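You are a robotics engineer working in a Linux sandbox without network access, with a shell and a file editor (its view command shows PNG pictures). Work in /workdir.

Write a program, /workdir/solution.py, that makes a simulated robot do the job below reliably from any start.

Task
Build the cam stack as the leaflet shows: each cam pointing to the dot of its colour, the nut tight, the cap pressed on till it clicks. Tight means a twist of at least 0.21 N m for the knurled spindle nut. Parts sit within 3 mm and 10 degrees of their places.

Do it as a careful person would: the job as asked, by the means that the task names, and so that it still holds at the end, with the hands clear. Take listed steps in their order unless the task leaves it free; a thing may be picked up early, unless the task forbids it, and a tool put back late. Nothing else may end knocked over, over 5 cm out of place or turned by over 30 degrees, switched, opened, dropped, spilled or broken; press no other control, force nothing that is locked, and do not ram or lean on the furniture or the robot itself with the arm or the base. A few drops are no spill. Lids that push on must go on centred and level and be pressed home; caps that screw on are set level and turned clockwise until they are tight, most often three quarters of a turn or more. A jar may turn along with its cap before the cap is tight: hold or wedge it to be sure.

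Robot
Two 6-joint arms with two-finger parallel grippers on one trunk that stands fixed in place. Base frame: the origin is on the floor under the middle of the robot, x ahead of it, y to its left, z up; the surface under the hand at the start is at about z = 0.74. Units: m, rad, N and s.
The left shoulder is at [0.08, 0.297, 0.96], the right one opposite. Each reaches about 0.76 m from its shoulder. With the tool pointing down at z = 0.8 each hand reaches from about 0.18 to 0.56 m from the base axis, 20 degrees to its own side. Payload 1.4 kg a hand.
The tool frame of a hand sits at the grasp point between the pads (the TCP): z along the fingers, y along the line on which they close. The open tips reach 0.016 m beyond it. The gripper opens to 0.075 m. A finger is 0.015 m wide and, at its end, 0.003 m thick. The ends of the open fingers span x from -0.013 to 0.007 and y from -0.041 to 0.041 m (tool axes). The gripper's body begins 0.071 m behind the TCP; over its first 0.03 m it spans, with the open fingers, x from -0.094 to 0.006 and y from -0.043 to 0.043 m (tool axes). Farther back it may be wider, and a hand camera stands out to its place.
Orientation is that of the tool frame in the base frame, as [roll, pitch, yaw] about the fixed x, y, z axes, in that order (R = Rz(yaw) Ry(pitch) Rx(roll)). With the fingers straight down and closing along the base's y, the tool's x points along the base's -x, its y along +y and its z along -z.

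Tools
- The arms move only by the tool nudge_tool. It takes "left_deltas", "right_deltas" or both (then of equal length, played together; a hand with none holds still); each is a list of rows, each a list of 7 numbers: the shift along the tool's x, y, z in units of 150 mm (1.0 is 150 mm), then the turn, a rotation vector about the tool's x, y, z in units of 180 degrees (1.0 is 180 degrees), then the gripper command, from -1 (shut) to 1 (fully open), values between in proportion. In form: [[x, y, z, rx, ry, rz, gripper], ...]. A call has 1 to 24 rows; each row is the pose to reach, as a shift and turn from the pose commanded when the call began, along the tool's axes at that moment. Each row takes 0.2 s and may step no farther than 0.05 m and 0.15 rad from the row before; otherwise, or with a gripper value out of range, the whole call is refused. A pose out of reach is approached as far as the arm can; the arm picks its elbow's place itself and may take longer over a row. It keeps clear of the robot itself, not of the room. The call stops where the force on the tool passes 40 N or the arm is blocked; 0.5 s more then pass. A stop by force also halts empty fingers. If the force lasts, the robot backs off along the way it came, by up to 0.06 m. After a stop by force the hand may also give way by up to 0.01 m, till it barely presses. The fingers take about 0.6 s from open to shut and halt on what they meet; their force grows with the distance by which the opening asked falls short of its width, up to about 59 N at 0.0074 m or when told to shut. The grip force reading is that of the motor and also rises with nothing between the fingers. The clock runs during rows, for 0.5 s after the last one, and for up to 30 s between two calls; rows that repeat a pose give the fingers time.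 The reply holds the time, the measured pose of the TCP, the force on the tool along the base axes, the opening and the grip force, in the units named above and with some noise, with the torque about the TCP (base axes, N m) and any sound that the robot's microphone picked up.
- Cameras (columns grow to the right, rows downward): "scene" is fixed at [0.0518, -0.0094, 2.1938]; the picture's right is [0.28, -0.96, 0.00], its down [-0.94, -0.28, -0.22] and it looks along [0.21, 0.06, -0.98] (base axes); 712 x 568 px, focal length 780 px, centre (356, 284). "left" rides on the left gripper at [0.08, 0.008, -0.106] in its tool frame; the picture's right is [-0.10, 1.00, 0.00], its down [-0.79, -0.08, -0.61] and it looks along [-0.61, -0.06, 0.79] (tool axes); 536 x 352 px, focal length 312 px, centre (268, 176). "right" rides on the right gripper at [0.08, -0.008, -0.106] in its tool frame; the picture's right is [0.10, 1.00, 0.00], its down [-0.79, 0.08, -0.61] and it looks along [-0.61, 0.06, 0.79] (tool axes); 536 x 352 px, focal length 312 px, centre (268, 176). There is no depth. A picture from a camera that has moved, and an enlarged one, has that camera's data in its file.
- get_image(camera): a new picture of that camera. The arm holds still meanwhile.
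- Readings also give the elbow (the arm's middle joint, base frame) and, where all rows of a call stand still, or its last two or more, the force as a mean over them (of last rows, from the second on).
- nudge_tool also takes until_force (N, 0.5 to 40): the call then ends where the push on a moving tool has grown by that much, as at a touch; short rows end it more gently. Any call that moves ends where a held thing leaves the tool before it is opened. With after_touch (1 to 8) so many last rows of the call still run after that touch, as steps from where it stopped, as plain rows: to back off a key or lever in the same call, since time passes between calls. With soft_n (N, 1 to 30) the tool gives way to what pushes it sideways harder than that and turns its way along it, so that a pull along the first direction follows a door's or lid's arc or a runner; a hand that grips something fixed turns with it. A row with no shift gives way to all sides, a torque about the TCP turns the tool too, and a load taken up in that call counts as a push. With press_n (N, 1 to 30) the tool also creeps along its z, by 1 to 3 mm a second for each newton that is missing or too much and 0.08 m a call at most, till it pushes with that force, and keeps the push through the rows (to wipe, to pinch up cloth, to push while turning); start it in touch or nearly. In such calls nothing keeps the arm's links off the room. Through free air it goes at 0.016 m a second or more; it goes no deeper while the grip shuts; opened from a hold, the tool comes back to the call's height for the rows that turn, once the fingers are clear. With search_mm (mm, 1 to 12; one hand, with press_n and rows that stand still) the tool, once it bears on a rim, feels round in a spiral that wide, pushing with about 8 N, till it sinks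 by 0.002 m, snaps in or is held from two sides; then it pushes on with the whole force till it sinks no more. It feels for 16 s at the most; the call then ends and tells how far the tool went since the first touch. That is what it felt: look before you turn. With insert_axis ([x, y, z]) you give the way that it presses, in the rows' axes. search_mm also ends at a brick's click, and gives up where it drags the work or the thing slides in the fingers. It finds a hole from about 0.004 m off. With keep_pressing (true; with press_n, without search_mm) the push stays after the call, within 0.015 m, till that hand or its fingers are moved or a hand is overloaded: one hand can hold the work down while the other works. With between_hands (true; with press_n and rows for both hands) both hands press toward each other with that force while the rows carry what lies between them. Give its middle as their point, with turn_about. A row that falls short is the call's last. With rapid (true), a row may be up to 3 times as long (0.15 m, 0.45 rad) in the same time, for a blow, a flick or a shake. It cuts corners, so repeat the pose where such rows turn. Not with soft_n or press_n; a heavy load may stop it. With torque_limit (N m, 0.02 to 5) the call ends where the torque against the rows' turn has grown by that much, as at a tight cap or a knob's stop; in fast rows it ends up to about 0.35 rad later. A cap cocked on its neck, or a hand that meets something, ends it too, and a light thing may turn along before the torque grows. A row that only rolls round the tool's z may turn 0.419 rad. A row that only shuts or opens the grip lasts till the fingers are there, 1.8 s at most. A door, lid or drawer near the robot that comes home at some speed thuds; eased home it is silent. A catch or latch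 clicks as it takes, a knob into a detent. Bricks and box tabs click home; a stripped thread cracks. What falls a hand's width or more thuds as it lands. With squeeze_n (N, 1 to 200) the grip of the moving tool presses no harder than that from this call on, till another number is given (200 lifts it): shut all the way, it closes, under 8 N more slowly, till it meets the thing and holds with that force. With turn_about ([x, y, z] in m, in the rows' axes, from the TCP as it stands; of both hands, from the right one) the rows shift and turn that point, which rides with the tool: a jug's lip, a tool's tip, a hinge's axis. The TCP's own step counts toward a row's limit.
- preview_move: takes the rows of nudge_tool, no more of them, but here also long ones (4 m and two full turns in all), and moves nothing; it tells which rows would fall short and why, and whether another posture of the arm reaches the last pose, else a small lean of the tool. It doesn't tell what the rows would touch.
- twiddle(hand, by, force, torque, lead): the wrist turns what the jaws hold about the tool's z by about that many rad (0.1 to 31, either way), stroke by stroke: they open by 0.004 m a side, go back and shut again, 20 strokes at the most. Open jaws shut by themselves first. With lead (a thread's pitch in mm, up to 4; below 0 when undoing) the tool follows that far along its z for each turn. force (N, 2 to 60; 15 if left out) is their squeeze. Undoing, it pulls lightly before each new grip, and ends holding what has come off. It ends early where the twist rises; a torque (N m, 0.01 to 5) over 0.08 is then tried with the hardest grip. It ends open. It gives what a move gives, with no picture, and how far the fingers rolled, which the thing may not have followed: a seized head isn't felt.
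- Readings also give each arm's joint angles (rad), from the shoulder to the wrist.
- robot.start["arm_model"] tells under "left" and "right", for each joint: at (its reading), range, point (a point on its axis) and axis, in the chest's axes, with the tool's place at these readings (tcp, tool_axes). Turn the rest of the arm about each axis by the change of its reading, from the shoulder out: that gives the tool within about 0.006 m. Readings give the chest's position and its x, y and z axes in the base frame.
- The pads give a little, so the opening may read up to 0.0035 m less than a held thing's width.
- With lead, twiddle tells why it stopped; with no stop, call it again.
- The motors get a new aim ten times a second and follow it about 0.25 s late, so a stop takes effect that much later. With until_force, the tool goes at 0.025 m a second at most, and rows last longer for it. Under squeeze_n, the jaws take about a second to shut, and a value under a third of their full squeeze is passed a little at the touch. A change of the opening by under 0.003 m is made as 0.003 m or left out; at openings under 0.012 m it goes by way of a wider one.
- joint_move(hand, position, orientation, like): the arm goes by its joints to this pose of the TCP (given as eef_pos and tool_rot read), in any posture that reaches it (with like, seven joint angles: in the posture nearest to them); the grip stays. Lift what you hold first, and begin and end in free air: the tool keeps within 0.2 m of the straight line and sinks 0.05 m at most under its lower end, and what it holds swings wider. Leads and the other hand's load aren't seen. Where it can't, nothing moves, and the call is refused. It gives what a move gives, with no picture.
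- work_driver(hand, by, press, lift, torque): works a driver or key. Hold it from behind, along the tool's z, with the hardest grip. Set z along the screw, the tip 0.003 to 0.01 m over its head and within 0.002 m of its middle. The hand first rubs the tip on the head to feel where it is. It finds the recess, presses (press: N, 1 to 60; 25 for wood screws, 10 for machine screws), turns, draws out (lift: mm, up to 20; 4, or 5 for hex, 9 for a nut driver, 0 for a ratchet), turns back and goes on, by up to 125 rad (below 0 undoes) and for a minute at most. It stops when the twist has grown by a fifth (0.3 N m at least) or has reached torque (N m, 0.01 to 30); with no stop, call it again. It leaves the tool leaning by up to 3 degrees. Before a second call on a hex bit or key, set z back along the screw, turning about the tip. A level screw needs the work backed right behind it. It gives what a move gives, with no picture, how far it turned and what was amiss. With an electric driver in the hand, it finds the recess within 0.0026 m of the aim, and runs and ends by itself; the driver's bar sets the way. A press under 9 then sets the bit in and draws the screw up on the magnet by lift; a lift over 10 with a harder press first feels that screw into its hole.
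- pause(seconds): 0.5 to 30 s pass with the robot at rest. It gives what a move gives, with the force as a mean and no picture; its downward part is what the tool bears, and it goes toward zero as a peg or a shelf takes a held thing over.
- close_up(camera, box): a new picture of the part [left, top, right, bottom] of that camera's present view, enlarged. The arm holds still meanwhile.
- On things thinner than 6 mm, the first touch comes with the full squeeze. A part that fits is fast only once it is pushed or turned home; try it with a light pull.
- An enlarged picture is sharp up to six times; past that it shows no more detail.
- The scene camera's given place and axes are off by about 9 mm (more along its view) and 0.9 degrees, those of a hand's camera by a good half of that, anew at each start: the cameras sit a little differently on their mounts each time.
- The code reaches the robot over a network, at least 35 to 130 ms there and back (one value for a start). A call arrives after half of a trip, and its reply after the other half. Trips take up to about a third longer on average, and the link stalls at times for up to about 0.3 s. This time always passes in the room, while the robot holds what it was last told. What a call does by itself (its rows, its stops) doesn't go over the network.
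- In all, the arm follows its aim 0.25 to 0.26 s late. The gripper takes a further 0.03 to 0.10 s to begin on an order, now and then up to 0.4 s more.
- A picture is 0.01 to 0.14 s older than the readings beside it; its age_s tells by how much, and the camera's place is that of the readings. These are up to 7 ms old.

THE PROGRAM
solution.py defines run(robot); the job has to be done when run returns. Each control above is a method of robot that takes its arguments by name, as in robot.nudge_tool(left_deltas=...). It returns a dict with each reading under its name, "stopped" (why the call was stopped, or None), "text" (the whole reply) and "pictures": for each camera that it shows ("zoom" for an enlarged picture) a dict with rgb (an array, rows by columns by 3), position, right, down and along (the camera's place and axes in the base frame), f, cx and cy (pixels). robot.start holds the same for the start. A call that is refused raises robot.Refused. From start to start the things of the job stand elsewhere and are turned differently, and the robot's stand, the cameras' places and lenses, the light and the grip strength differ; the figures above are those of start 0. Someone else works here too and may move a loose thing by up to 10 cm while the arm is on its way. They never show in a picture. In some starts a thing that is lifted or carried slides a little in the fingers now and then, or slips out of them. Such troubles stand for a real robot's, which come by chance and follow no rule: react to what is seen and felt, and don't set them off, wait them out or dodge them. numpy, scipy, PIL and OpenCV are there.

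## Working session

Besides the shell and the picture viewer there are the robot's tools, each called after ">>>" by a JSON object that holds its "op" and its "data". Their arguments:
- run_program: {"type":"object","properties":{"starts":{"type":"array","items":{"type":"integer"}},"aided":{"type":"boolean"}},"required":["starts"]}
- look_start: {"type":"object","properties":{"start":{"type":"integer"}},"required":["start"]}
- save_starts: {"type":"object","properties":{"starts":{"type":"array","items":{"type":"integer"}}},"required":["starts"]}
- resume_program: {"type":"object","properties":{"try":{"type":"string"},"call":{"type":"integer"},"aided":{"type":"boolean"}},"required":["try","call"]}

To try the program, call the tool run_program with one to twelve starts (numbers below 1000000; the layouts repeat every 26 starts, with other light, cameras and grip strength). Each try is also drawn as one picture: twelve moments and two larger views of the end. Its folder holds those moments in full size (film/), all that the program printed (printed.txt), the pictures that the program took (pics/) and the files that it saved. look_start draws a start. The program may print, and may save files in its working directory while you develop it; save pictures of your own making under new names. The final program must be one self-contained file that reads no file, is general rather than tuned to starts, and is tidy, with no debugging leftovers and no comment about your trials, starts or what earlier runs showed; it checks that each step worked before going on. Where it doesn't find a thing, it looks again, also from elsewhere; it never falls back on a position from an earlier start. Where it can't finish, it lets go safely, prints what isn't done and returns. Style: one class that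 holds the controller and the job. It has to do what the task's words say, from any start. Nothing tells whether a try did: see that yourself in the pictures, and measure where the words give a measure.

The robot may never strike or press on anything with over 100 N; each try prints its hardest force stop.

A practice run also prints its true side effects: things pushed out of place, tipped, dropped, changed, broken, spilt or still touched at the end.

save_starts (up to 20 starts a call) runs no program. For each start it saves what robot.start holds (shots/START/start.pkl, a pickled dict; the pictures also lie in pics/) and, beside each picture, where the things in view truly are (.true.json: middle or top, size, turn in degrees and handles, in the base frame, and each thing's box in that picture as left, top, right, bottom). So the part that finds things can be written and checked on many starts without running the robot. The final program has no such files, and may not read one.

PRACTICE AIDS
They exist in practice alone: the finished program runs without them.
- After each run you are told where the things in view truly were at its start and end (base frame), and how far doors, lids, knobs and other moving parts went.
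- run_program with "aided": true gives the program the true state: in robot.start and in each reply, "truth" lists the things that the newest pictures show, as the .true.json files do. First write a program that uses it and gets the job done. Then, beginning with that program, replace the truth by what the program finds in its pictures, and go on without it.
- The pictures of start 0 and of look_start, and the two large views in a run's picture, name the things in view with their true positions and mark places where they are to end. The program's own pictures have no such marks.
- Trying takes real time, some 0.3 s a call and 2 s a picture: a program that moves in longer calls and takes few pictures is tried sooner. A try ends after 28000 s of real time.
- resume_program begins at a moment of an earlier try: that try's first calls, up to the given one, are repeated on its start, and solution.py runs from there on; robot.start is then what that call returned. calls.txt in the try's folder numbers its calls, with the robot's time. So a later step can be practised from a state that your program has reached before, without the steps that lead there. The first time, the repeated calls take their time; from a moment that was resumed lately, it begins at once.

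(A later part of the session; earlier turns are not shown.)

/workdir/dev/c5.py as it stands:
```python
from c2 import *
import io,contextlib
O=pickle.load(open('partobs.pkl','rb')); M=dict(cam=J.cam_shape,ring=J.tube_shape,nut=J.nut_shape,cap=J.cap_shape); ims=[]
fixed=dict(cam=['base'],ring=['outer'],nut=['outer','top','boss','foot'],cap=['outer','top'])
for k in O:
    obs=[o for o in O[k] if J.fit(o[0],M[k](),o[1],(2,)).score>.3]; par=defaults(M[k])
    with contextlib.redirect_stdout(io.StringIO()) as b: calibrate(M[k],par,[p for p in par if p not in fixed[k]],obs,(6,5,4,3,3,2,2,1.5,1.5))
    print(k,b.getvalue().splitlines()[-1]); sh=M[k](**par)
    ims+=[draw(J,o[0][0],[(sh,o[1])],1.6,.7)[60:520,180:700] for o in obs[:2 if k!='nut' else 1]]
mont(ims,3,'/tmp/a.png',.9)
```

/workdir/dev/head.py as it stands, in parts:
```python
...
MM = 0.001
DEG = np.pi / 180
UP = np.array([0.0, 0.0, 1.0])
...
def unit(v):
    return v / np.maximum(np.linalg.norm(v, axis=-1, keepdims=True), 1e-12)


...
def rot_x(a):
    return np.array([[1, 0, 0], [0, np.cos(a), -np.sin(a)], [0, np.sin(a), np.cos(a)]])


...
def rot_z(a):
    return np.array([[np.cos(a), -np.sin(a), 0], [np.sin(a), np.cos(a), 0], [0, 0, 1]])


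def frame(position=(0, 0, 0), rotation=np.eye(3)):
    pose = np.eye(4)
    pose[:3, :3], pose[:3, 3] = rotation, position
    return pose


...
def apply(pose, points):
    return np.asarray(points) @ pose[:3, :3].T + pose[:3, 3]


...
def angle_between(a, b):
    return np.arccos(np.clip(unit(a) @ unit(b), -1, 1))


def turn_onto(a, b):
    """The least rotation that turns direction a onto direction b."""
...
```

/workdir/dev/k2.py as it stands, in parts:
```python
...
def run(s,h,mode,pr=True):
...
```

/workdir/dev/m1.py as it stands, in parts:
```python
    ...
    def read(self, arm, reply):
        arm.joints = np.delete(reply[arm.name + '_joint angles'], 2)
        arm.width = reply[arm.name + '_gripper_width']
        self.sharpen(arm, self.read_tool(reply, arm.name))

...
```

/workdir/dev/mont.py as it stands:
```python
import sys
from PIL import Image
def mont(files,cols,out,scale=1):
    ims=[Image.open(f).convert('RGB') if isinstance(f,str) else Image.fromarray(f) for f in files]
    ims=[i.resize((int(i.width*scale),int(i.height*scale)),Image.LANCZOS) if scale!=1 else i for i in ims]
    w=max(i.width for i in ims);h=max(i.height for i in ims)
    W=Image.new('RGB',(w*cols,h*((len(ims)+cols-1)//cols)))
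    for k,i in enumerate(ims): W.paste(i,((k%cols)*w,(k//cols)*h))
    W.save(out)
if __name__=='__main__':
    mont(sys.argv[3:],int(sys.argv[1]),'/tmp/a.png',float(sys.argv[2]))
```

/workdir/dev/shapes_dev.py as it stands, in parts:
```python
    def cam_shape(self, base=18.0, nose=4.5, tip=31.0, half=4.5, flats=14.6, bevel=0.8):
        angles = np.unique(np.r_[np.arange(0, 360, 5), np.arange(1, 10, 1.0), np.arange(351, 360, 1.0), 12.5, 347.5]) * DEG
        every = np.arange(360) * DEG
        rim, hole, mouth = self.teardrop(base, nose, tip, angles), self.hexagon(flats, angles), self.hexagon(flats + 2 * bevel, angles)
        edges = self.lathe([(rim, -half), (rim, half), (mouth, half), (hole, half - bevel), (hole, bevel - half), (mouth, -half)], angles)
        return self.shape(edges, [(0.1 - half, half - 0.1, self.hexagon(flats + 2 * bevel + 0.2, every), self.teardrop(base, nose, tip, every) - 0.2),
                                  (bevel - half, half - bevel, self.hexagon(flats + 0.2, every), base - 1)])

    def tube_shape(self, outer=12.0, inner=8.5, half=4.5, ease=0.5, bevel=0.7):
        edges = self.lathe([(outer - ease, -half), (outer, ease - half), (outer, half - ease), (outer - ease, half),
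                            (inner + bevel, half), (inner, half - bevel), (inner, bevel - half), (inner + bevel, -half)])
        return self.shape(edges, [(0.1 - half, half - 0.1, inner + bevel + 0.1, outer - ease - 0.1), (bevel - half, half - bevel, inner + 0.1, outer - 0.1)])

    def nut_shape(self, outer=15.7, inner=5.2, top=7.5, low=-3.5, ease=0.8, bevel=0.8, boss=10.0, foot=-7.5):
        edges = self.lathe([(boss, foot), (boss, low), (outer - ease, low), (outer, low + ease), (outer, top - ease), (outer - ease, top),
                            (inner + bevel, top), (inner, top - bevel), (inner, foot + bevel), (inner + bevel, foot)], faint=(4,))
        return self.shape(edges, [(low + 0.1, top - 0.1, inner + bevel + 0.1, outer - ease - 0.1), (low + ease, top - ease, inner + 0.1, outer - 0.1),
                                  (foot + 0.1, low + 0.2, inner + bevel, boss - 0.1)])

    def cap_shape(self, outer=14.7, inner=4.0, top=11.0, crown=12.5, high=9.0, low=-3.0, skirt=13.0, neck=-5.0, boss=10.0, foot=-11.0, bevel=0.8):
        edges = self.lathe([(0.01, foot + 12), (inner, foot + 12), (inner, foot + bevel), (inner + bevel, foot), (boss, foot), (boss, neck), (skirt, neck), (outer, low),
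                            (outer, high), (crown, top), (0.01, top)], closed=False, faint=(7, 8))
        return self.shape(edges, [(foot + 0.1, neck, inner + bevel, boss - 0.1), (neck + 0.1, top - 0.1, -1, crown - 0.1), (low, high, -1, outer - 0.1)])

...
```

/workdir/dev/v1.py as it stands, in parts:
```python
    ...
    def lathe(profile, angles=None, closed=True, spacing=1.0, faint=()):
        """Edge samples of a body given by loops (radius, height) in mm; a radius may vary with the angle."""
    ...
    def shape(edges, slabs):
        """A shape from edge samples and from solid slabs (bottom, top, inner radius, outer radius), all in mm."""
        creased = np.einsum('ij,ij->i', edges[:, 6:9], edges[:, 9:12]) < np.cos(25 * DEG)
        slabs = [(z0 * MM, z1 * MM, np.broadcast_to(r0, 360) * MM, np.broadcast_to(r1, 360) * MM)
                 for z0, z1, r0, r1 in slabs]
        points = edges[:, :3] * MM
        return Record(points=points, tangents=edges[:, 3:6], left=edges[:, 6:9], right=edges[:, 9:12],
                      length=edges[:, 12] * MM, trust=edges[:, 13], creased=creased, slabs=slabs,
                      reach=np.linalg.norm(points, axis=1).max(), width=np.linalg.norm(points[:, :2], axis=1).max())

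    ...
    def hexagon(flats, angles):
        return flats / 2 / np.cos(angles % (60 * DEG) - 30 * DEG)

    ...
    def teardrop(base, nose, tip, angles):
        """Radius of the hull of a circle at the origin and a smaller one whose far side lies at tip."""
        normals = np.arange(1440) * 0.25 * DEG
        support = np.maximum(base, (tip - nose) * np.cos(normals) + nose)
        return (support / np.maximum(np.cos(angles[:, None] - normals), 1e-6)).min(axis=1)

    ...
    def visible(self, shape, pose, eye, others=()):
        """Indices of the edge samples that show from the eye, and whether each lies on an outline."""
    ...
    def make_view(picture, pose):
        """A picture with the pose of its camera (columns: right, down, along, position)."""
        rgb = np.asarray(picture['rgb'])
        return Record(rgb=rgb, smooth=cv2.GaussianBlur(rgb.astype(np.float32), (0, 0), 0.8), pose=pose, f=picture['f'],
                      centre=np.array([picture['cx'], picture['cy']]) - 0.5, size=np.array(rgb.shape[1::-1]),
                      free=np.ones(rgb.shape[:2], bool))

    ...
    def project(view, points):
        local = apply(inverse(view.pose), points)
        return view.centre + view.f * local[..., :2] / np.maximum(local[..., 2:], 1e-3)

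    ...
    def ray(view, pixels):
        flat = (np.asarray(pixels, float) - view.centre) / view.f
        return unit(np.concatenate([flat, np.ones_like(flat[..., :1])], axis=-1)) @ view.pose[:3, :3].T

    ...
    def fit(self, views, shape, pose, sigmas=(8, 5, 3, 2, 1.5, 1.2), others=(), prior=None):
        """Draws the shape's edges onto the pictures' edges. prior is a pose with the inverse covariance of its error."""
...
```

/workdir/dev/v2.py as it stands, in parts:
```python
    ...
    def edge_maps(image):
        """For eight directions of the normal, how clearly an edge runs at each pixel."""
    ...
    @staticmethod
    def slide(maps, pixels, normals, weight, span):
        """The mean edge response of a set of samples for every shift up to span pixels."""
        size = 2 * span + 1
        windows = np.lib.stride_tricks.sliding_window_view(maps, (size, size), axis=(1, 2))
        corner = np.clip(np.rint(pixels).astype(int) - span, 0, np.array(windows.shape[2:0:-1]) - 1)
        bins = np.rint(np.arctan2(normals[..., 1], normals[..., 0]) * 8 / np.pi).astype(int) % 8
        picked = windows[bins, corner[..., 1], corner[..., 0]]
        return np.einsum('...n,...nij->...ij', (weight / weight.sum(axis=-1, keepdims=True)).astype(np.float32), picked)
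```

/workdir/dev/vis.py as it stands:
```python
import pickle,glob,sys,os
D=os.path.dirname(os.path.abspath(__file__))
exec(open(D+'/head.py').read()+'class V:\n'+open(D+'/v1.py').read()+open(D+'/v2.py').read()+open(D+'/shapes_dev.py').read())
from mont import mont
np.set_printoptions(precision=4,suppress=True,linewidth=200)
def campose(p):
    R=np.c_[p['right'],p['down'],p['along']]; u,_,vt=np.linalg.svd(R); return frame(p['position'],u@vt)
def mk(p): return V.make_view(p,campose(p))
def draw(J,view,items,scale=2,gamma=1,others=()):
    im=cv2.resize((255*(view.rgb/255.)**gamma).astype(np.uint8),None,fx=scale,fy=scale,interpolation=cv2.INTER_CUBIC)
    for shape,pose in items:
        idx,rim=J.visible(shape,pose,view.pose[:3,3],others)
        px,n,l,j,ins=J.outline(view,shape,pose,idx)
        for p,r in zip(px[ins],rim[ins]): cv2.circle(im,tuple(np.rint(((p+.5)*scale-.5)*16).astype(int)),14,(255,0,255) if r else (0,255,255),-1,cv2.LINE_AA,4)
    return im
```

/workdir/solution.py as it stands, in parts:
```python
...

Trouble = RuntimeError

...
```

View /tmp/a.png

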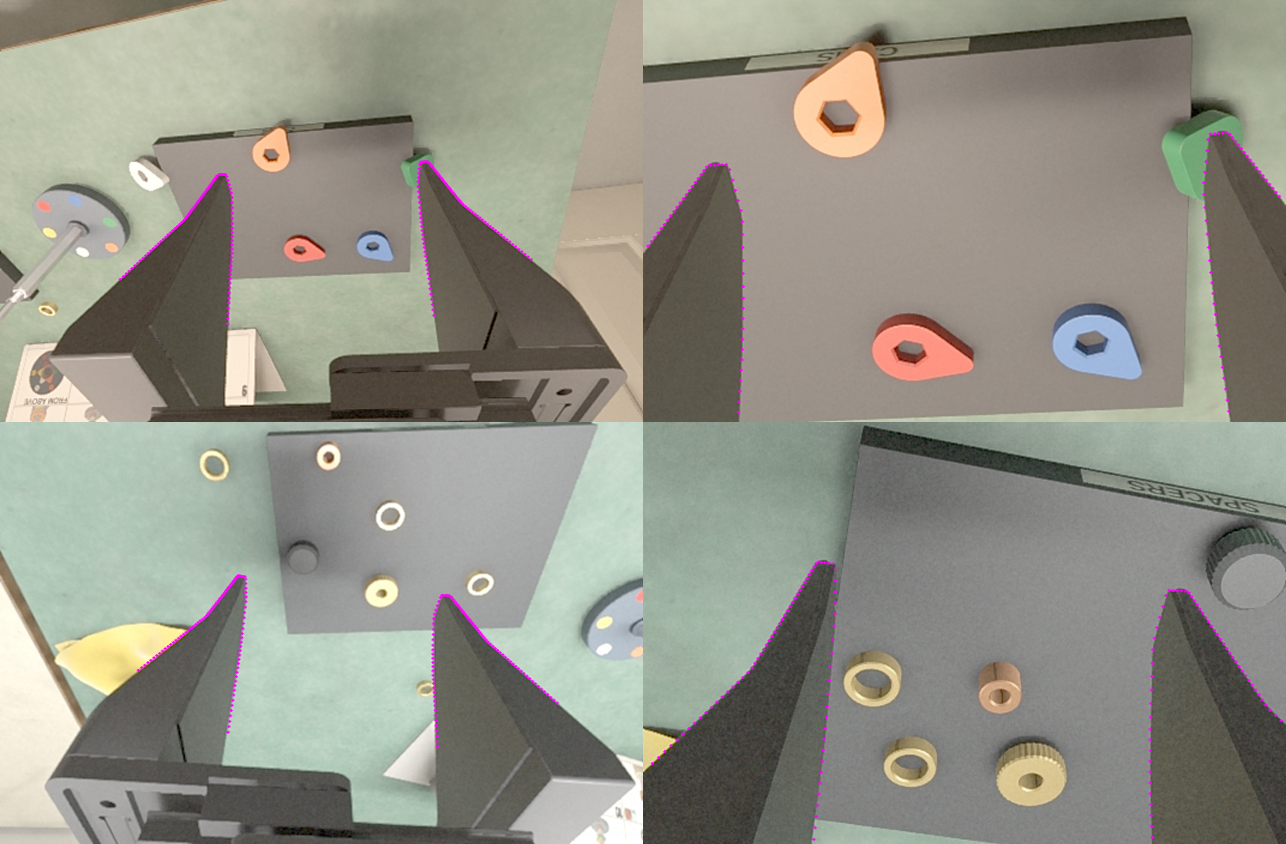

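```bash
cd /workdir/dev; sed -i 's/top=11.0, crown=12.5, high=9.0, low=-3.0, skirt=13.0, neck=-5.0, boss=10.0, foot=-11.0, bevel=0.8/top=11.0, crown=12.5, high=8.7, low=-2.7, skirt=13.0, neck=-5.2, boss=10.5, foot=-10.9, bevel=0.8/' shapes_dev.py; python3 c5.py
```

```text
cam 1.5 0.85 {'nose': 5.03, 'tip': 30.95, 'half': 4.4, 'flats': 14.31, 'bevel': 1.02}
ring 1.5 0.806 {'inner': 8.18, 'half': 4.51, 'ease': 0.51, 'bevel': 0.82}
nut 1.5 0.809 {'inner': 5.13, 'low': -2.34, 'ease': 0.83, 'bevel': 0.83}
cap 1.5 0.615 {'inner': 3.95, 'crown': 11.49, 'high': 7.99, 'low': -3.69, 'skirt': 13.72, 'neck': -5.66, 'boss': 10.69, 'foot': -11.97, 'bevel': 0.37}
```

View /tmp/a.png

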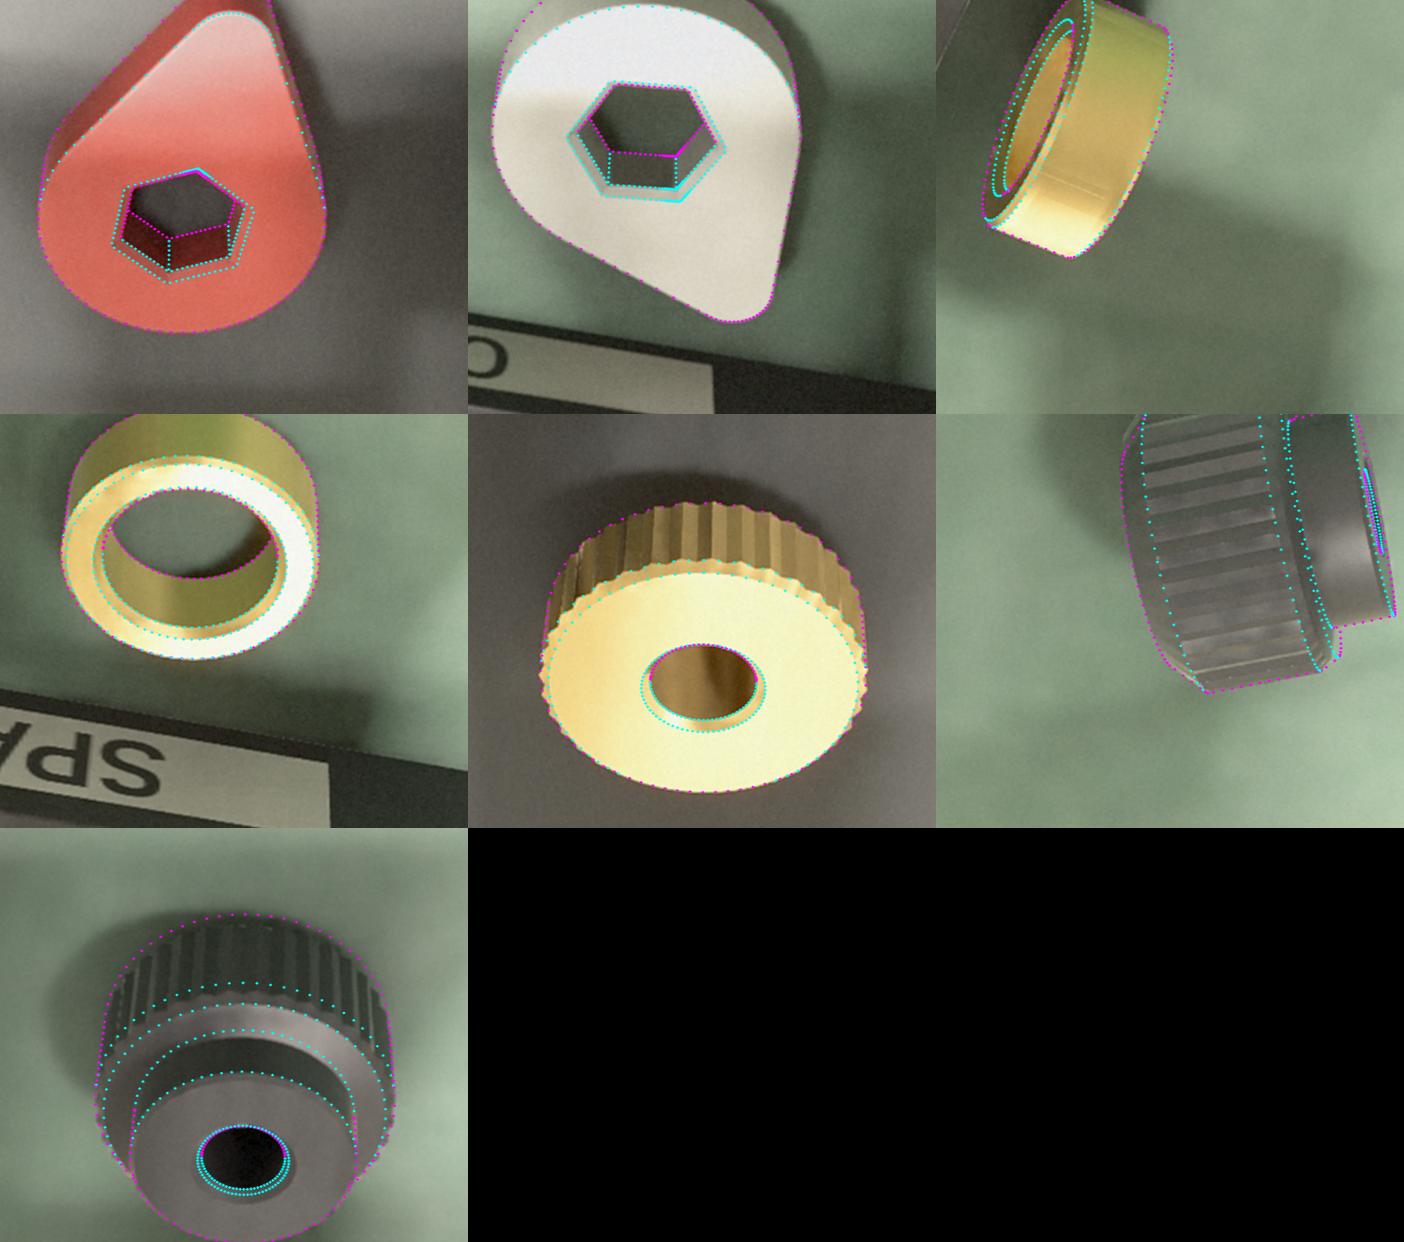

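```bash
cd /workdir/dev; python3 - <<'E'
s=open('shapes_dev.py').read()
s=s.replace("nose=4.5, tip=31.0, half=4.5, flats=14.6, bevel=0.8","nose=5.0, tip=31.0, half=4.45, flats=14.3, bevel=1.0").replace("inner=8.5, half=4.5, ease=0.5, bevel=0.7","inner=8.2, half=4.5, ease=0.5, bevel=0.8").replace("inner=5.2, top=7.5, low=-3.5","inner=5.15, top=7.5, low=-2.4")
s=s.replace("crown=12.5, high=8.7, low=-2.7, skirt=13.0, neck=-5.2, boss=10.5, foot=-10.9","crown=11.6, high=8.1, low=-3.1, skirt=14.1, neck=-5.6, boss=10.7, foot=-11.0").replace("(boss, neck), (skirt, neck), (outer, low),","(boss, neck), (skirt, low), (outer, low + 0.3),").replace("faint=(7, 8)","faint=(6, 7, 8)").replace("(neck + 0.1, top - 0.1, -1, crown - 0.1)","(neck - 0.1, top - 0.1, -1, boss - 0.1)")
open('shapes_dev.py','w').write(s)
s=open('c5.py').read().replace("for k in O:","for k in ['cap']:").replace("cap=['outer','top']","cap=['outer','top','foot','bevel']").replace(".score>.3",".score>.1").replace("(6,5,4,3,3,2,2,1.5,1.5)","(9,8,7,6,5,4,3,3,2,2,1.5,1.5)")
open('c5.py','w').write(s)
E
python3 c5.py
```

```text
cap 1.5 0.596 {'inner': 4.06, 'crown': 12.76, 'high': 8.72, 'low': -3.36, 'skirt': 14.55, 'neck': -5.32, 'boss': 10.91}
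```

View /tmp/a.png

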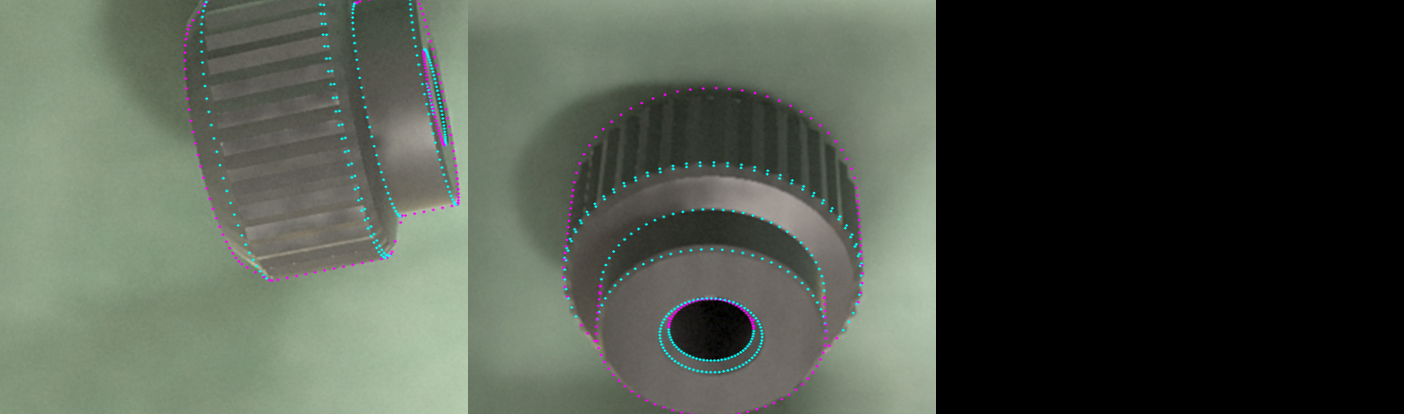

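```bash
cd /workdir/dev; cat > k5.py <<'E'
from k2 import *
for s in A:
  for h in ('left','right'):
    v,r,o=run(s,h,0,False); Q=np.array([x['q'] for x in o]); way=np.zeros(6); W=[]
    for a,b in zip(Q,Q[1:]):
        d=b-a; way=np.where(abs(d)>.004,np.sign(d),way); W.append(way)
    W=np.array(W); R=r[1:,6:]; big=np.array([x['big'] for x in o])[1:]
    X=[(W[:,j]-W[:,j].mean())@R[:,j]/((W[:,j]-W[:,j].mean())**2).sum() for j in range(6)]
    d=np.diff(r[:,:6],axis=0)
    print(s,h,'slope',(np.array(X)*1e3).round(1),'rms',(R.std(0)*1e3).round(1),'left',((R-W*X).std(0)*1e3).round(1),'small-move change',(d[~big].std(0)*1e3).round(1))
E
python3 k5.py
```

```text
5 left slope [-3.   0.9  5.1  2.9 -0.6 -1.8] rms [4.  3.3 8.7 6.2 2.3 3.3] left [2.7 3.2 7.1 5.4 2.2 2.8] small-move change [0.9 0.9 0.6 2.  1.5 3. ]
5 right slope [-0.9 -1.1 -1.6 -1.2 -0.5  0.4] rms [2.3 2.4 5.  4.2 2.  1.7] left [2.1 2.1 4.8 4.1 1.9 1.7] small-move change [0.6 0.7 0.6 1.8 2.8 2.4]
9 left slope [-2.8 -2.6 -6.  -3.7 -1.4 -1. ] rms [ 3.2  4.9 10.2  6.7  2.4  1.7] left [1.7 4.2 8.3 5.6 2.  1.5] small-move change [0.7 0.5 0.5 2.1 1.8 1.6]
9 right slope [-2.5 -0.5 -1.2 -0.8 -1.4 -0.4] rms [3.5 2.7 7.1 5.6 3.5 2.1] left [2.4 2.7 7.  5.5 3.2 2. ] small-move change [0.6 0.5 1.6 4.9 4.2 1.9]
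13 left slope [-3.  -2.  -1.3 -1.2 -1.6 -0.4] rms [ 4.2  6.6 13.5 10.2  4.5  3.3] left [ 3.3  6.3 13.4 10.1  4.3  3.3] small-move change [0.6 0.7 1.5 3.6 4.1 1.9]
13 right slope [-1.4 -0.9 -1.4 -0.8 -0.9  0.8] rms [2.1 3.1 6.  5.1 2.5 2.1] left [1.6 2.9 5.8 5.  2.4 1.9] small-move change [0.5 0.5 0.5 1.6 2.3 1.9]
```

```bash
cd /workdir/dev; cat > p1.py <<'E'
from vis import *
import json
names=['red cam','orange cam','yellow cam','white cam','green cam','blue cam','brass spacer ring','bronze bearing sleeve','knurled spindle nut','black spindle cap','spindle stand']
rows={n:[] for n in names}
for s in range(40):
    r=pickle.load(open(f'../shots/{s}/start.pkl','rb'))
    for h in ('left','right'):
        im=np.pad(r['pictures'][h]['rgb'],((60,60),(60,60),(0,0))); done=set()
        for t in json.load(open(f'../shots/{s}/pics/000_{h}.true.json'))['things']:
            if t['name'] in rows and t['name'] not in done:
                b=t['box']; u,v=(b[0]+b[2])//2+60,(b[1]+b[3])//2+60; k=50 if 'stand' in t['name'] else 26
                if k==50 and (b[0]<3 or b[2]>532): continue
                rows[t['name']].append(cv2.resize(im[v-k:v+k,u-k:u+k],(64,64))); done.add(t['name'])
z=np.zeros((64,64,3),np.uint8)
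mont([(rows[n]+[z]*24)[i] for n in names for i in range(23)],23,'/tmp/a.png'); print({n:len(v) for n,v in rows.items()})
E
python3 p1.py
```

```text
Traceback (most recent call last):
  File "/workdir/dev/p1.py", line 11, in <module>
    b=t['box']; u,v=(b[0]+b[2])//2+60,(b[1]+b[3])//2+60; k=50 if 'stand' in t['name'] else 26
      ~^^^^^^^
KeyError: 'box'
```

View /tmp/a.png

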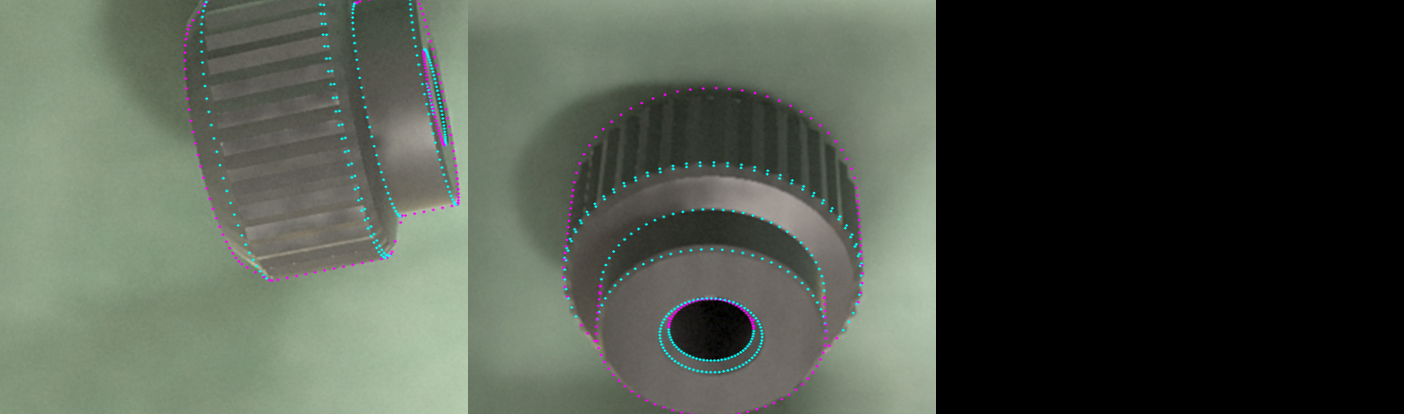

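```bash
cd /workdir/dev; sed -i "s/if t\['name'\] in rows and/if 'box' in t and t['name'] in rows and/" p1.py; python3 p1.py
```

```text
{'red cam': 37, 'orange cam': 41, 'yellow cam': 45, 'white cam': 48, 'green cam': 39, 'blue cam': 41, 'brass spacer ring': 60, 'bronze bearing sleeve': 35, 'knurled spindle nut': 31, 'black spindle cap': 38, 'spindle stand': 39}
```

View /tmp/a.png

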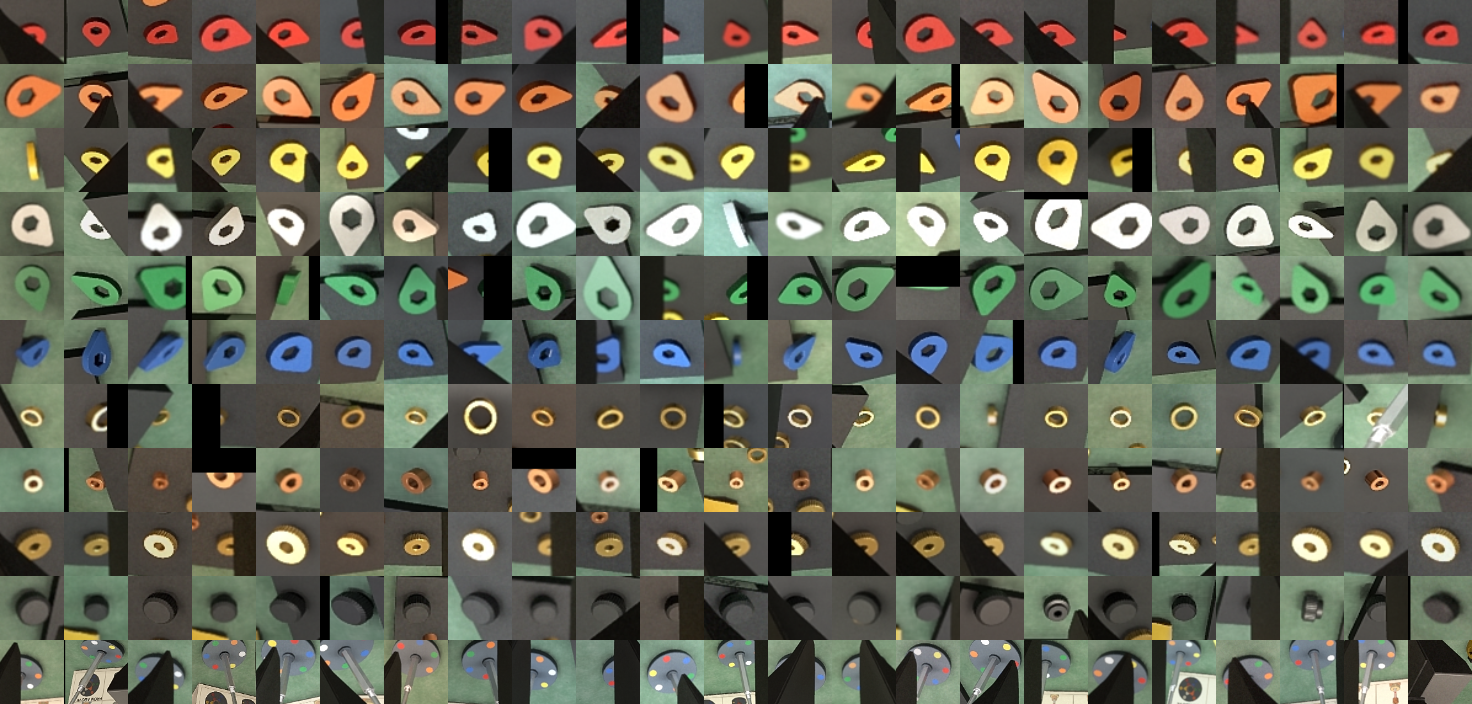

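```bash
cd /workdir/dev; cat > shapes.py <<'E'

    def cam_shape(self):
        angles = np.unique(np.r_[0:360:5, 1:10:2, 351:360:2]) * DEG
        every = np.arange(360) * DEG
        rim, hole, mouth = self.teardrop(18, 5, 31, angles), self.hexagon(14.3, angles), self.hexagon(16.3, angles)
        edges = self.lathe([(rim, -4.45), (rim, 4.45), (mouth, 4.45), (hole, 3.45), (hole, -3.45), (mouth, -4.45)], angles)
        return self.shape(edges, [(-4.35, 4.35, self.hexagon(16.5, every), self.teardrop(17.8, 4.8, 30.8, every)),
                                  (-3.45, 3.45, self.hexagon(14.5, every), 17)])

    def tube_shape(self, outer, inner, half, ease=0.5, bevel=0.8):
        edges = self.lathe([(outer - ease, -half), (outer, ease - half), (outer, half - ease), (outer - ease, half),
                            (inner + bevel, half), (inner, half - bevel), (inner, bevel - half), (inner + bevel, -half)])
        return self.shape(edges, [(0.1 - half, half - 0.1, inner + bevel + 0.1, outer - ease - 0.1),
                                  (bevel - half, half - bevel, inner + 0.1, outer - 0.1)])

    def nut_shape(self):
        edges = self.lathe([(10, -7.5), (10, -2.4), (14.9, -2.4), (15.7, -1.6), (15.7, 6.7), (14.9, 7.5), (5.95, 7.5),
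                            (5.15, 6.7), (5.15, -6.7), (5.95, -7.5)], faint=(3, 4))
        return self.shape(edges, [(-2.3, 7.4, 6.05, 14.8), (-1.6, 6.7, 5.25, 15.6), (-7.4, -2.2, 5.95, 9.9)])

    def cap_shape(self):
        edges = self.lathe([(0.01, 1), (4.05, 1), (4.05, -10.2), (4.85, -11), (11, -11), (11, -5.2), (14.1, -3.7),
                            (14.7, -3), (14.7, 8.3), (12.4, 11), (0.01, 11)], closed=False, faint=(6, 7, 8))
        return self.shape(edges, [(-10.9, -5, 4.85, 10.9), (-5.2, 10.9, -1, 10.9), (-3, 8.3, -1, 14.6)])

    def stand_shape(self):
        angles = np.arange(72) * 5 * DEG
        six = self.hexagon(13.92, angles)
        deck, step, shoulder, thread, top = np.array([DECK, STEP, HEX_TOP, THREAD_TOP, PIN_TOP]) / MM
        edges = [self.lathe([(1, 2), (53.5, 2), (53.5, deck - 1.2), (52.3, deck), (1, deck)], np.arange(180) * 2 * DEG, False, 2, (2, 3)),
                 self.lathe([(20, deck + 0.3), (11.7, deck + 0.3), (11.7, step), (1, step)], angles, False, 2),
                 self.lathe([(11.7, step), (six, step), (six, shoulder - 2), (6.15, shoulder), (4.92, shoulder), (4.92, thread),
                             (3.97, thread + 0.01), (3.97, top - 1.3), (2.67, top), (0.01, top)], angles, False, 2, (2, 3, 4, 5, 6))]
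        for centre in DOT_PLACES / MM:
            dot = self.lathe([(7.5, deck - 1), (7.5, deck), (0.01, deck)], angles[::2], False)
            dot[:, :2] += centre[:2]
            dot[:, 6:9] = -UP
            edges.append(dot)
        return self.shape(np.vstack(edges), [(0.1, deck - 1.2, -1, 53.4), (deck - 1, step - 0.1, -1, 11.6),
                                             (step, shoulder - 2, -1, self.hexagon(13.6, np.arange(360) * DEG)),
                                             (shoulder - 2, thread, -1, 4.8), (thread, top - 1.3, -1, 3.85)])

    @staticmethod
    def strokes(corners, left, right, spacing):
        """Edge samples along the straight lines between corners, with the normals of the faces that meet there."""
        rows = []
        for a, b in zip(corners, corners[1:]):
            count = int(np.linalg.norm(b - a) / spacing) + 1
            rows += [np.r_[a + (b - a) * (k + 0.5) / count, unit(b - a), left, right, np.linalg.norm(b - a) / count, 1] for k in range(count)]
        return rows

    def board_shape(self):
        corners = np.array([[1, 1, 0], [-1, 1, 0], [-1, -1, 0], [1, -1, 0], [1, 1, 0]]) * BOARD / MM
        rows = [self.strokes([a + level * UP * BOARD / MM, b + level * UP * BOARD / MM], unit(a + b), level * UP, 4)
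                for a, b in zip(corners, corners[1:]) for level in (-1, 1)]
        return self.shape(np.vstack(rows), [])

    def finger_shape(self):
        sides = [(FINGER + [0, OPEN / 2, 0]) * [1, side, 1] / MM for side in (1, -1)]
        return self.shape(np.vstack([self.strokes(corners, [1, 0, 0], [-1, 0, 0], 1) for corners in sides]), [])
E
cat > consts.py <<'E'

# The arm: links in m, and how far friction holds each joint behind its aim, in rad.
SHOULDER = np.array([0.06, 0.3, 0.96])
TURRET = np.array([0.02, 0.0, 0.0])
UPPER_ARM = np.array([0.0, 0.0, 0.264])
FOREARM = np.array([0.245, 0.0, 0.06])
WRIST = np.array([0.0, 0.0, -0.074])
HAND = np.array([0.044, 0.0, 0.1663])
STRAIGHT_ELBOW = 0.3
DEAD_BAND = np.array([8, 21, 15, 14, 9.5, 12]) * 1e-3
LEAST_STEP = np.array([3, 5, 5, 5, 3, 4]) * 1e-3
SCATTER = np.array([2, 3, 3, 2.5, 2, 2]) * 1e-3

# The gripper, in tool axes: a finger's outline as the hand camera sees it, and the middle of its tip.
OPEN = 0.075
FINGER = np.array([[7.2, 18.5, -39], [7.2, 13.1, -26], [7.2, 7.6, -13], [7.2, 5.3, -1], [7, 2.7, 14.3], [5.7, 2.1, 16.3],
                   [5.7, 0.3, 16.3], [-4.3, 0.3, 16.3], [-13.3, 0.3, 7], [-19.5, 0.3, -1], [-26.1, 0.3, -13],
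                   [-33.9, 0.3, -26]]) * MM
PAD = np.array([0.001, 0.0, 0.0108])
PAD_HALF = 0.0055

# The kit: heights on the stand above its foot, its dots counter-clockwise, and the leaflet's order.
TABLE = 0.74
BOARD = np.array([0.13, 0.1, 0.009])
STAND_RADIUS = 0.0535
DECK, STEP, HEX_TOP, THREAD_TOP, PIN_TOP = 0.0197, 0.0246, 0.1215, 0.132, 0.172
DOTS = ('yellow', 'white', 'orange', 'green', 'blue', 'red')
DOT_PLACES = np.array([[0.0426 * np.cos(k * 60 * DEG), 0.0426 * np.sin(k * 60 * DEG), DECK] for k in range(6)])
ORDER = ('red', 'ring', 'white', 'ring', 'green', 'ring', 'yellow', 'ring', 'blue', 'ring', 'orange', 'nut', 'sleeve', 'cap')

Trouble = RuntimeError

E
cat >> v2.py <<'E'

    def make_templates(self, shape, views):
        """The shape's edges as seen from each (elevation, azimuth), turned in the picture in steps of ten degrees."""
        turns, points, normals, lengths = [], [], [], []
        for polar, azimuth in views:
            rotation = rot_x(np.pi - polar * DEG) @ rot_z(-azimuth * DEG)
            index, rim = self.visible(shape, frame([0, 0, 0.3] - rotation @ shape.middle, rotation), np.zeros(3))
            tangents = (shape.tangents[index] @ rotation.T)[:, :2]
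            weight = np.cumsum(np.linalg.norm(tangents, axis=1) * shape.length[index] * np.where(rim, 1, 0.6 * shape.trust[index]))
            chosen = np.searchsorted(weight, (np.arange(56) + 0.5) / 56 * weight[-1])
            for roll in np.arange(36) * 10 * DEG:
                turns.append(rot_z(roll) @ rotation)
                points.append(((shape.points[index[chosen]] - shape.middle) @ turns[-1].T)[:, :2])
                normals.append(tangents[chosen] @ rot_z(roll + np.pi / 2)[:2, :2].T)
                lengths.append(weight[-1])
        return Record(turns=np.array(turns), points=np.array(points), normals=np.array(normals),
                      merit=(np.array(lengths) / max(lengths)) ** 0.3)

    def patch(self, view, point, scale, half):
        """The view as a camera turned straight at the point would show it, at scale pixels to the metre."""
        eye = view.pose[:3, 3]
        pose = frame(eye, turn_onto(view.pose[:3, 2], point - eye) @ view.pose[:3, :3])
        aimed = Record(pose=pose, f=scale * np.linalg.norm(point - eye), centre=np.array([half, half]))
        pixels = self.project(view, eye + self.ray(aimed, np.dstack(np.mgrid[:2 * half + 1, :2 * half + 1][::-1]))).astype(np.float32)
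        source = cv2.GaussianBlur(view.rgb, (0, 0), max(0.4 * view.f / aimed.f, 0.3))
        rgb = cv2.remap(source, pixels, None, cv2.INTER_LINEAR, borderMode=cv2.BORDER_REPLICATE)
        result = self.make_view(dict(rgb=rgb, f=aimed.f, cx=half + 0.5, cy=half + 0.5), pose)
        result.free = cv2.remap(view.free.astype(np.uint8), pixels, None, cv2.INTER_NEAREST) > 0
        return result

    def search(self, view, kind, point, slack=0.007):
        """The best fit of a kind of part near the point, whichever way it may lie."""
        scale = 26 / kind.shape.span
        span = int(slack * scale) + 1
        patch = self.patch(view, point, scale, 32 + span)
        maps = np.array([cv2.dilate(level, np.ones((2, 2))) for level in self.edge_maps(patch.rgb)])
        maps = np.where(cv2.erode(patch.free.astype(np.uint8), np.ones((5, 5))), maps, np.float32(0.15))
        stock = kind.templates
        pixels = stock.points * scale + patch.centre + 0.5
        scores = np.concatenate([self.slide(maps, pixels[k:k + 200], stock.normals[k:k + 200], span) for k in range(0, len(pixels), 200)])
        scores = scores.reshape(len(pixels), -1)
        merit = scores.max(axis=1) * stock.merit
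        turns = patch.pose[:3, :3] @ stock.turns
        level = np.abs(turns[:, 2, 2]) > np.cos(13 * DEG)
        fits = []
        for attempt in range(5):
            k = np.argmax(merit * level if attempt == 0 else merit)
            shift = np.array(np.unravel_index(scores[k].argmax(), (2 * span + 1,) * 2))[::-1] - span
            middle = patch.pose[:3, 3] + self.ray(patch, patch.centre + shift) * patch.f / scale
            pose = frame(middle - turns[k] @ kind.shape.middle, turns[k])
            fits.append(self.fit([patch], kind.shape, pose, (2, 1.5, 1.2), prior=(pose, ROUGH_PRIOR)))
            fits[-1].merit = stock.merit[k]
            same = turns[:, :, 2] @ turns[k, :, 2]
            same = np.abs(same) if kind.flips else same
            same = np.minimum(same, turns[:, :, 0] @ turns[k, :, 0]) if kind.keyed else same
            merit = np.where(same > np.cos(18 * DEG), 0, merit)
        ratio = max(view.f / patch.f, 1)
        fits.sort(key=lambda found: -found.score * found.merit)
        finer = [self.fit([view], kind.shape, found.pose, (1.5 * ratio, ratio, 1.5, 1.2), prior=(found.pose, ROUGH_PRIOR)) for found in fits[:3]]
        return max(zip(finer, fits), key=lambda pair: (pair[0].score + pair[1].score) * pair[1].merit)[0]

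    def make_kinds(self):
        """Each kind of part: its radius, half its height, the band of its side that is gripped, and its symmetry."""
        half_globe = [(polar, 0) for polar in (0, 14, 27, 39, 50, 60, 70, 80, 89)]
        globe = half_globe + [(180 - polar, 0) for polar, _ in half_globe]
        every_side = [(polar, azimuth) for polar, _ in half_globe
                      for azimuth in np.linspace(0, 360, int(1 + 17 * np.sin(polar * DEG)), endpoint=False)]
        kinds = {}
        for name, shape, radius, half, band, views in (
                ('cam', self.cam_shape(), 0.018, 0.0045, (-0.0045, 0.0045), every_side),
                ('ring', self.tube_shape(12, 8.2, 4.5), 0.012, 0.0045, (-0.0045, 0.0045), half_globe),
                ('sleeve', self.tube_shape(9, 4.25, 7), 0.009, 0.007, (-0.007, 0.007), half_globe),
                ('nut', self.nut_shape(), 0.016, 0.0075, (-0.0025, 0.0075), globe),
                ('cap', self.cap_shape(), 0.015, 0.011, (-0.003, 0.0085), globe)):
            kinds[name] = Record(name=name, shape=shape, radius=radius, half=half, band=band, keyed=name == 'cam',
                                 flips=views is not globe, templates=self.make_templates(shape, views))
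        return kinds
E
python3 - <<'E'
s=open('v2.py').read()
s=s.replace("def slide(maps, pixels, normals, weight, span):","def slide(maps, pixels, normals, span):").replace("""        picked = windows[bins, corner[..., 1], corner[..., 0]]
        return np.einsum('...n,...nij->...ij', (weight / weight.sum(axis=-1, keepdims=True)).astype(np.float32), picked)
""","""        return windows[bins, corner[..., 1], corner[..., 0]].mean(axis=-3)
""")
open('v2.py','w').write(s)
s=open('v1.py').read()
s=s.replace("""        points = edges[:, :3] * MM
""","""        points = edges[:, :3] * MM
        middle = (points.min(axis=0) + points.max(axis=0)) / 2
""").replace("reach=np.linalg.norm(points, axis=1).max(), width=np.linalg.norm(points[:, :2], axis=1).max())","middle=middle, span=np.linalg.norm(points - middle, axis=1).max())")
open('v1.py','w').write(s)
s=open('consts.py').read()
s=s.replace("Trouble =","ROUGH_PRIOR = np.diag([0.008 ** -2] * 3 + [0.3 ** -2] * 3)\n\nTrouble =")
open('consts.py','w').write(s)
s=open('vis.py').read()
s=s.replace("open(D+'/head.py').read()+","open(D+'/head.py').read()+open(D+'/consts.py').read()+").replace("shapes_dev.py","shapes.py")
open('vis.py','w').write(s)
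E
cat > p2.py <<'E'
from vis import *
import time
J=V(); t0=time.time(); K=J.make_kinds(); print(time.time()-t0,{k:len(v.templates.turns) for k,v in K.items()}); ims=[]
O=pickle.load(open('partobs.pkl','rb'))
for s in (22,44):
    L=pickle.load(open(f'../runs/007_start{s}/log.pkl','rb')); L=[x for x in L if x[0]!='nudge']
    for a,z,t in zip(L[::3],L[1::3],L[2::3]):
        t=t[1]; kind=[k for k in K if t['name'].endswith(k)][0]
        if s==44 and t['name']=='red cam': continue
        va,vz=mk(a[4]),mk(z[4]); c=np.array(t['centre']); t0=time.time()
        f=J.search(va,K[kind],c,.018); f=J.search(vz,K[kind],apply(f.pose,K[kind].shape.middle)); dt=time.time()-t0
        o={k:round(float(J.search(vz,K[k],apply(f.pose,K[kind].shape.middle)).score),2) for k in K if k!=kind}
        print(s,t['name'],t['tilt'],round(f.score,2),'tilt',round(angle_between(f.pose[:3,2],UP)/DEG),round(dt,2),o)
        ims.append(draw(J,vz,[(K[kind].shape,f.pose)],1,.7))
mont(ims,5,'/tmp/a.png',.55)
E
python3 p2.py
```

```text
0.27428650856018066 {'cam': 3744, 'ring': 324, 'sleeve': 324, 'nut': 648, 'cap': 648}
22 red cam 0 0.85 tilt 3 0.61 {'ring': 0.59, 'sleeve': 0.27, 'nut': 0.3, 'cap': 0.33}
22 white cam 0 0.82 tilt 4 0.42 {'ring': 0.25, 'sleeve': 0.25, 'nut': 0.22, 'cap': 0.29}
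22 green cam 26 0.82 tilt 22 0.43 {'ring': 0.22, 'sleeve': 0.36, 'nut': 0.31, 'cap': 0.26}
22 yellow cam 0 0.86 tilt 3 0.38 {'ring': 0.56, 'sleeve': 0.27, 'nut': 0.33, 'cap': 0.3}
22 blue cam 0 0.84 tilt 3 0.39 {'ring': 0.28, 'sleeve': 0.3, 'nut': 0.31, 'cap': 0.28}
22 orange cam 0 0.84 tilt 4 0.43 {'ring': 0.29, 'sleeve': 0.27, 'nut': 0.3, 'cap': 0.29}
22 brass spacer ring 90 0.49 tilt 90 0.36 {'cam': 0.38, 'sleeve': 0.46, 'nut': 0.31, 'cap': 0.25}
22 brass spacer ring 0 0.88 tilt 7 0.27 {'cam': 0.23, 'sleeve': 0.32, 'nut': 0.24, 'cap': 0.29}
22 brass spacer ring 90 0.58 tilt 86 0.21 {'cam': 0.37, 'sleeve': 0.55, 'nut': 0.4, 'cap': 0.32}
22 knurled spindle nut 0 0.8 tilt 6 0.24 {'cam': 0.22, 'ring': 0.23, 'sleeve': 0.27, 'cap': 0.42}
22 black spindle cap 90 0.59 tilt 91 0.31 {'cam': 0.41, 'ring': 0.42, 'sleeve': 0.34, 'nut': 0.25}
44 white cam 0 0.85 tilt 3 0.4 {'ring': 0.27, 'sleeve': 0.29, 'nut': 0.3, 'cap': 0.28}
44 green cam 0 0.84 tilt 3 0.44 {'ring': 0.46, 'sleeve': 0.29, 'nut': 0.23, 'cap': 0.3}
44 yellow cam 0 0.86 tilt 3 0.42 {'ring': 0.3, 'sleeve': 0.31, 'nut': 0.34, 'cap': 0.33}
44 blue cam 0 0.85 tilt 3 0.42 {'ring': 0.27, 'sleeve': 0.34, 'nut': 0.33, 'cap': 0.25}
44 orange cam 0 0.85 tilt 3 0.41 {'ring': 0.31, 'sleeve': 0.27, 'nut': 0.25, 'cap': 0.31}
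44 brass spacer ring 0 0.86 tilt 3 0.42 {'cam': 0.22, 'sleeve': 0.33, 'nut': 0.25, 'cap': 0.27}
44 brass spacer ring 46 0.78 tilt 48 0.21 {'cam': 0.45, 'sleeve': 0.41, 'nut': 0.3, 'cap': 0.23}
44 knurled spindle nut 0 0.8 tilt 3 0.23 {'cam': 0.23, 'ring': 0.21, 'sleeve': 0.21, 'cap': 0.41}
44 black spindle cap 180 0.57 tilt 175 0.22 {'cam': 0.22, 'ring': 0.29, 'sleeve': 0.26, 'nut': 0.24}
```

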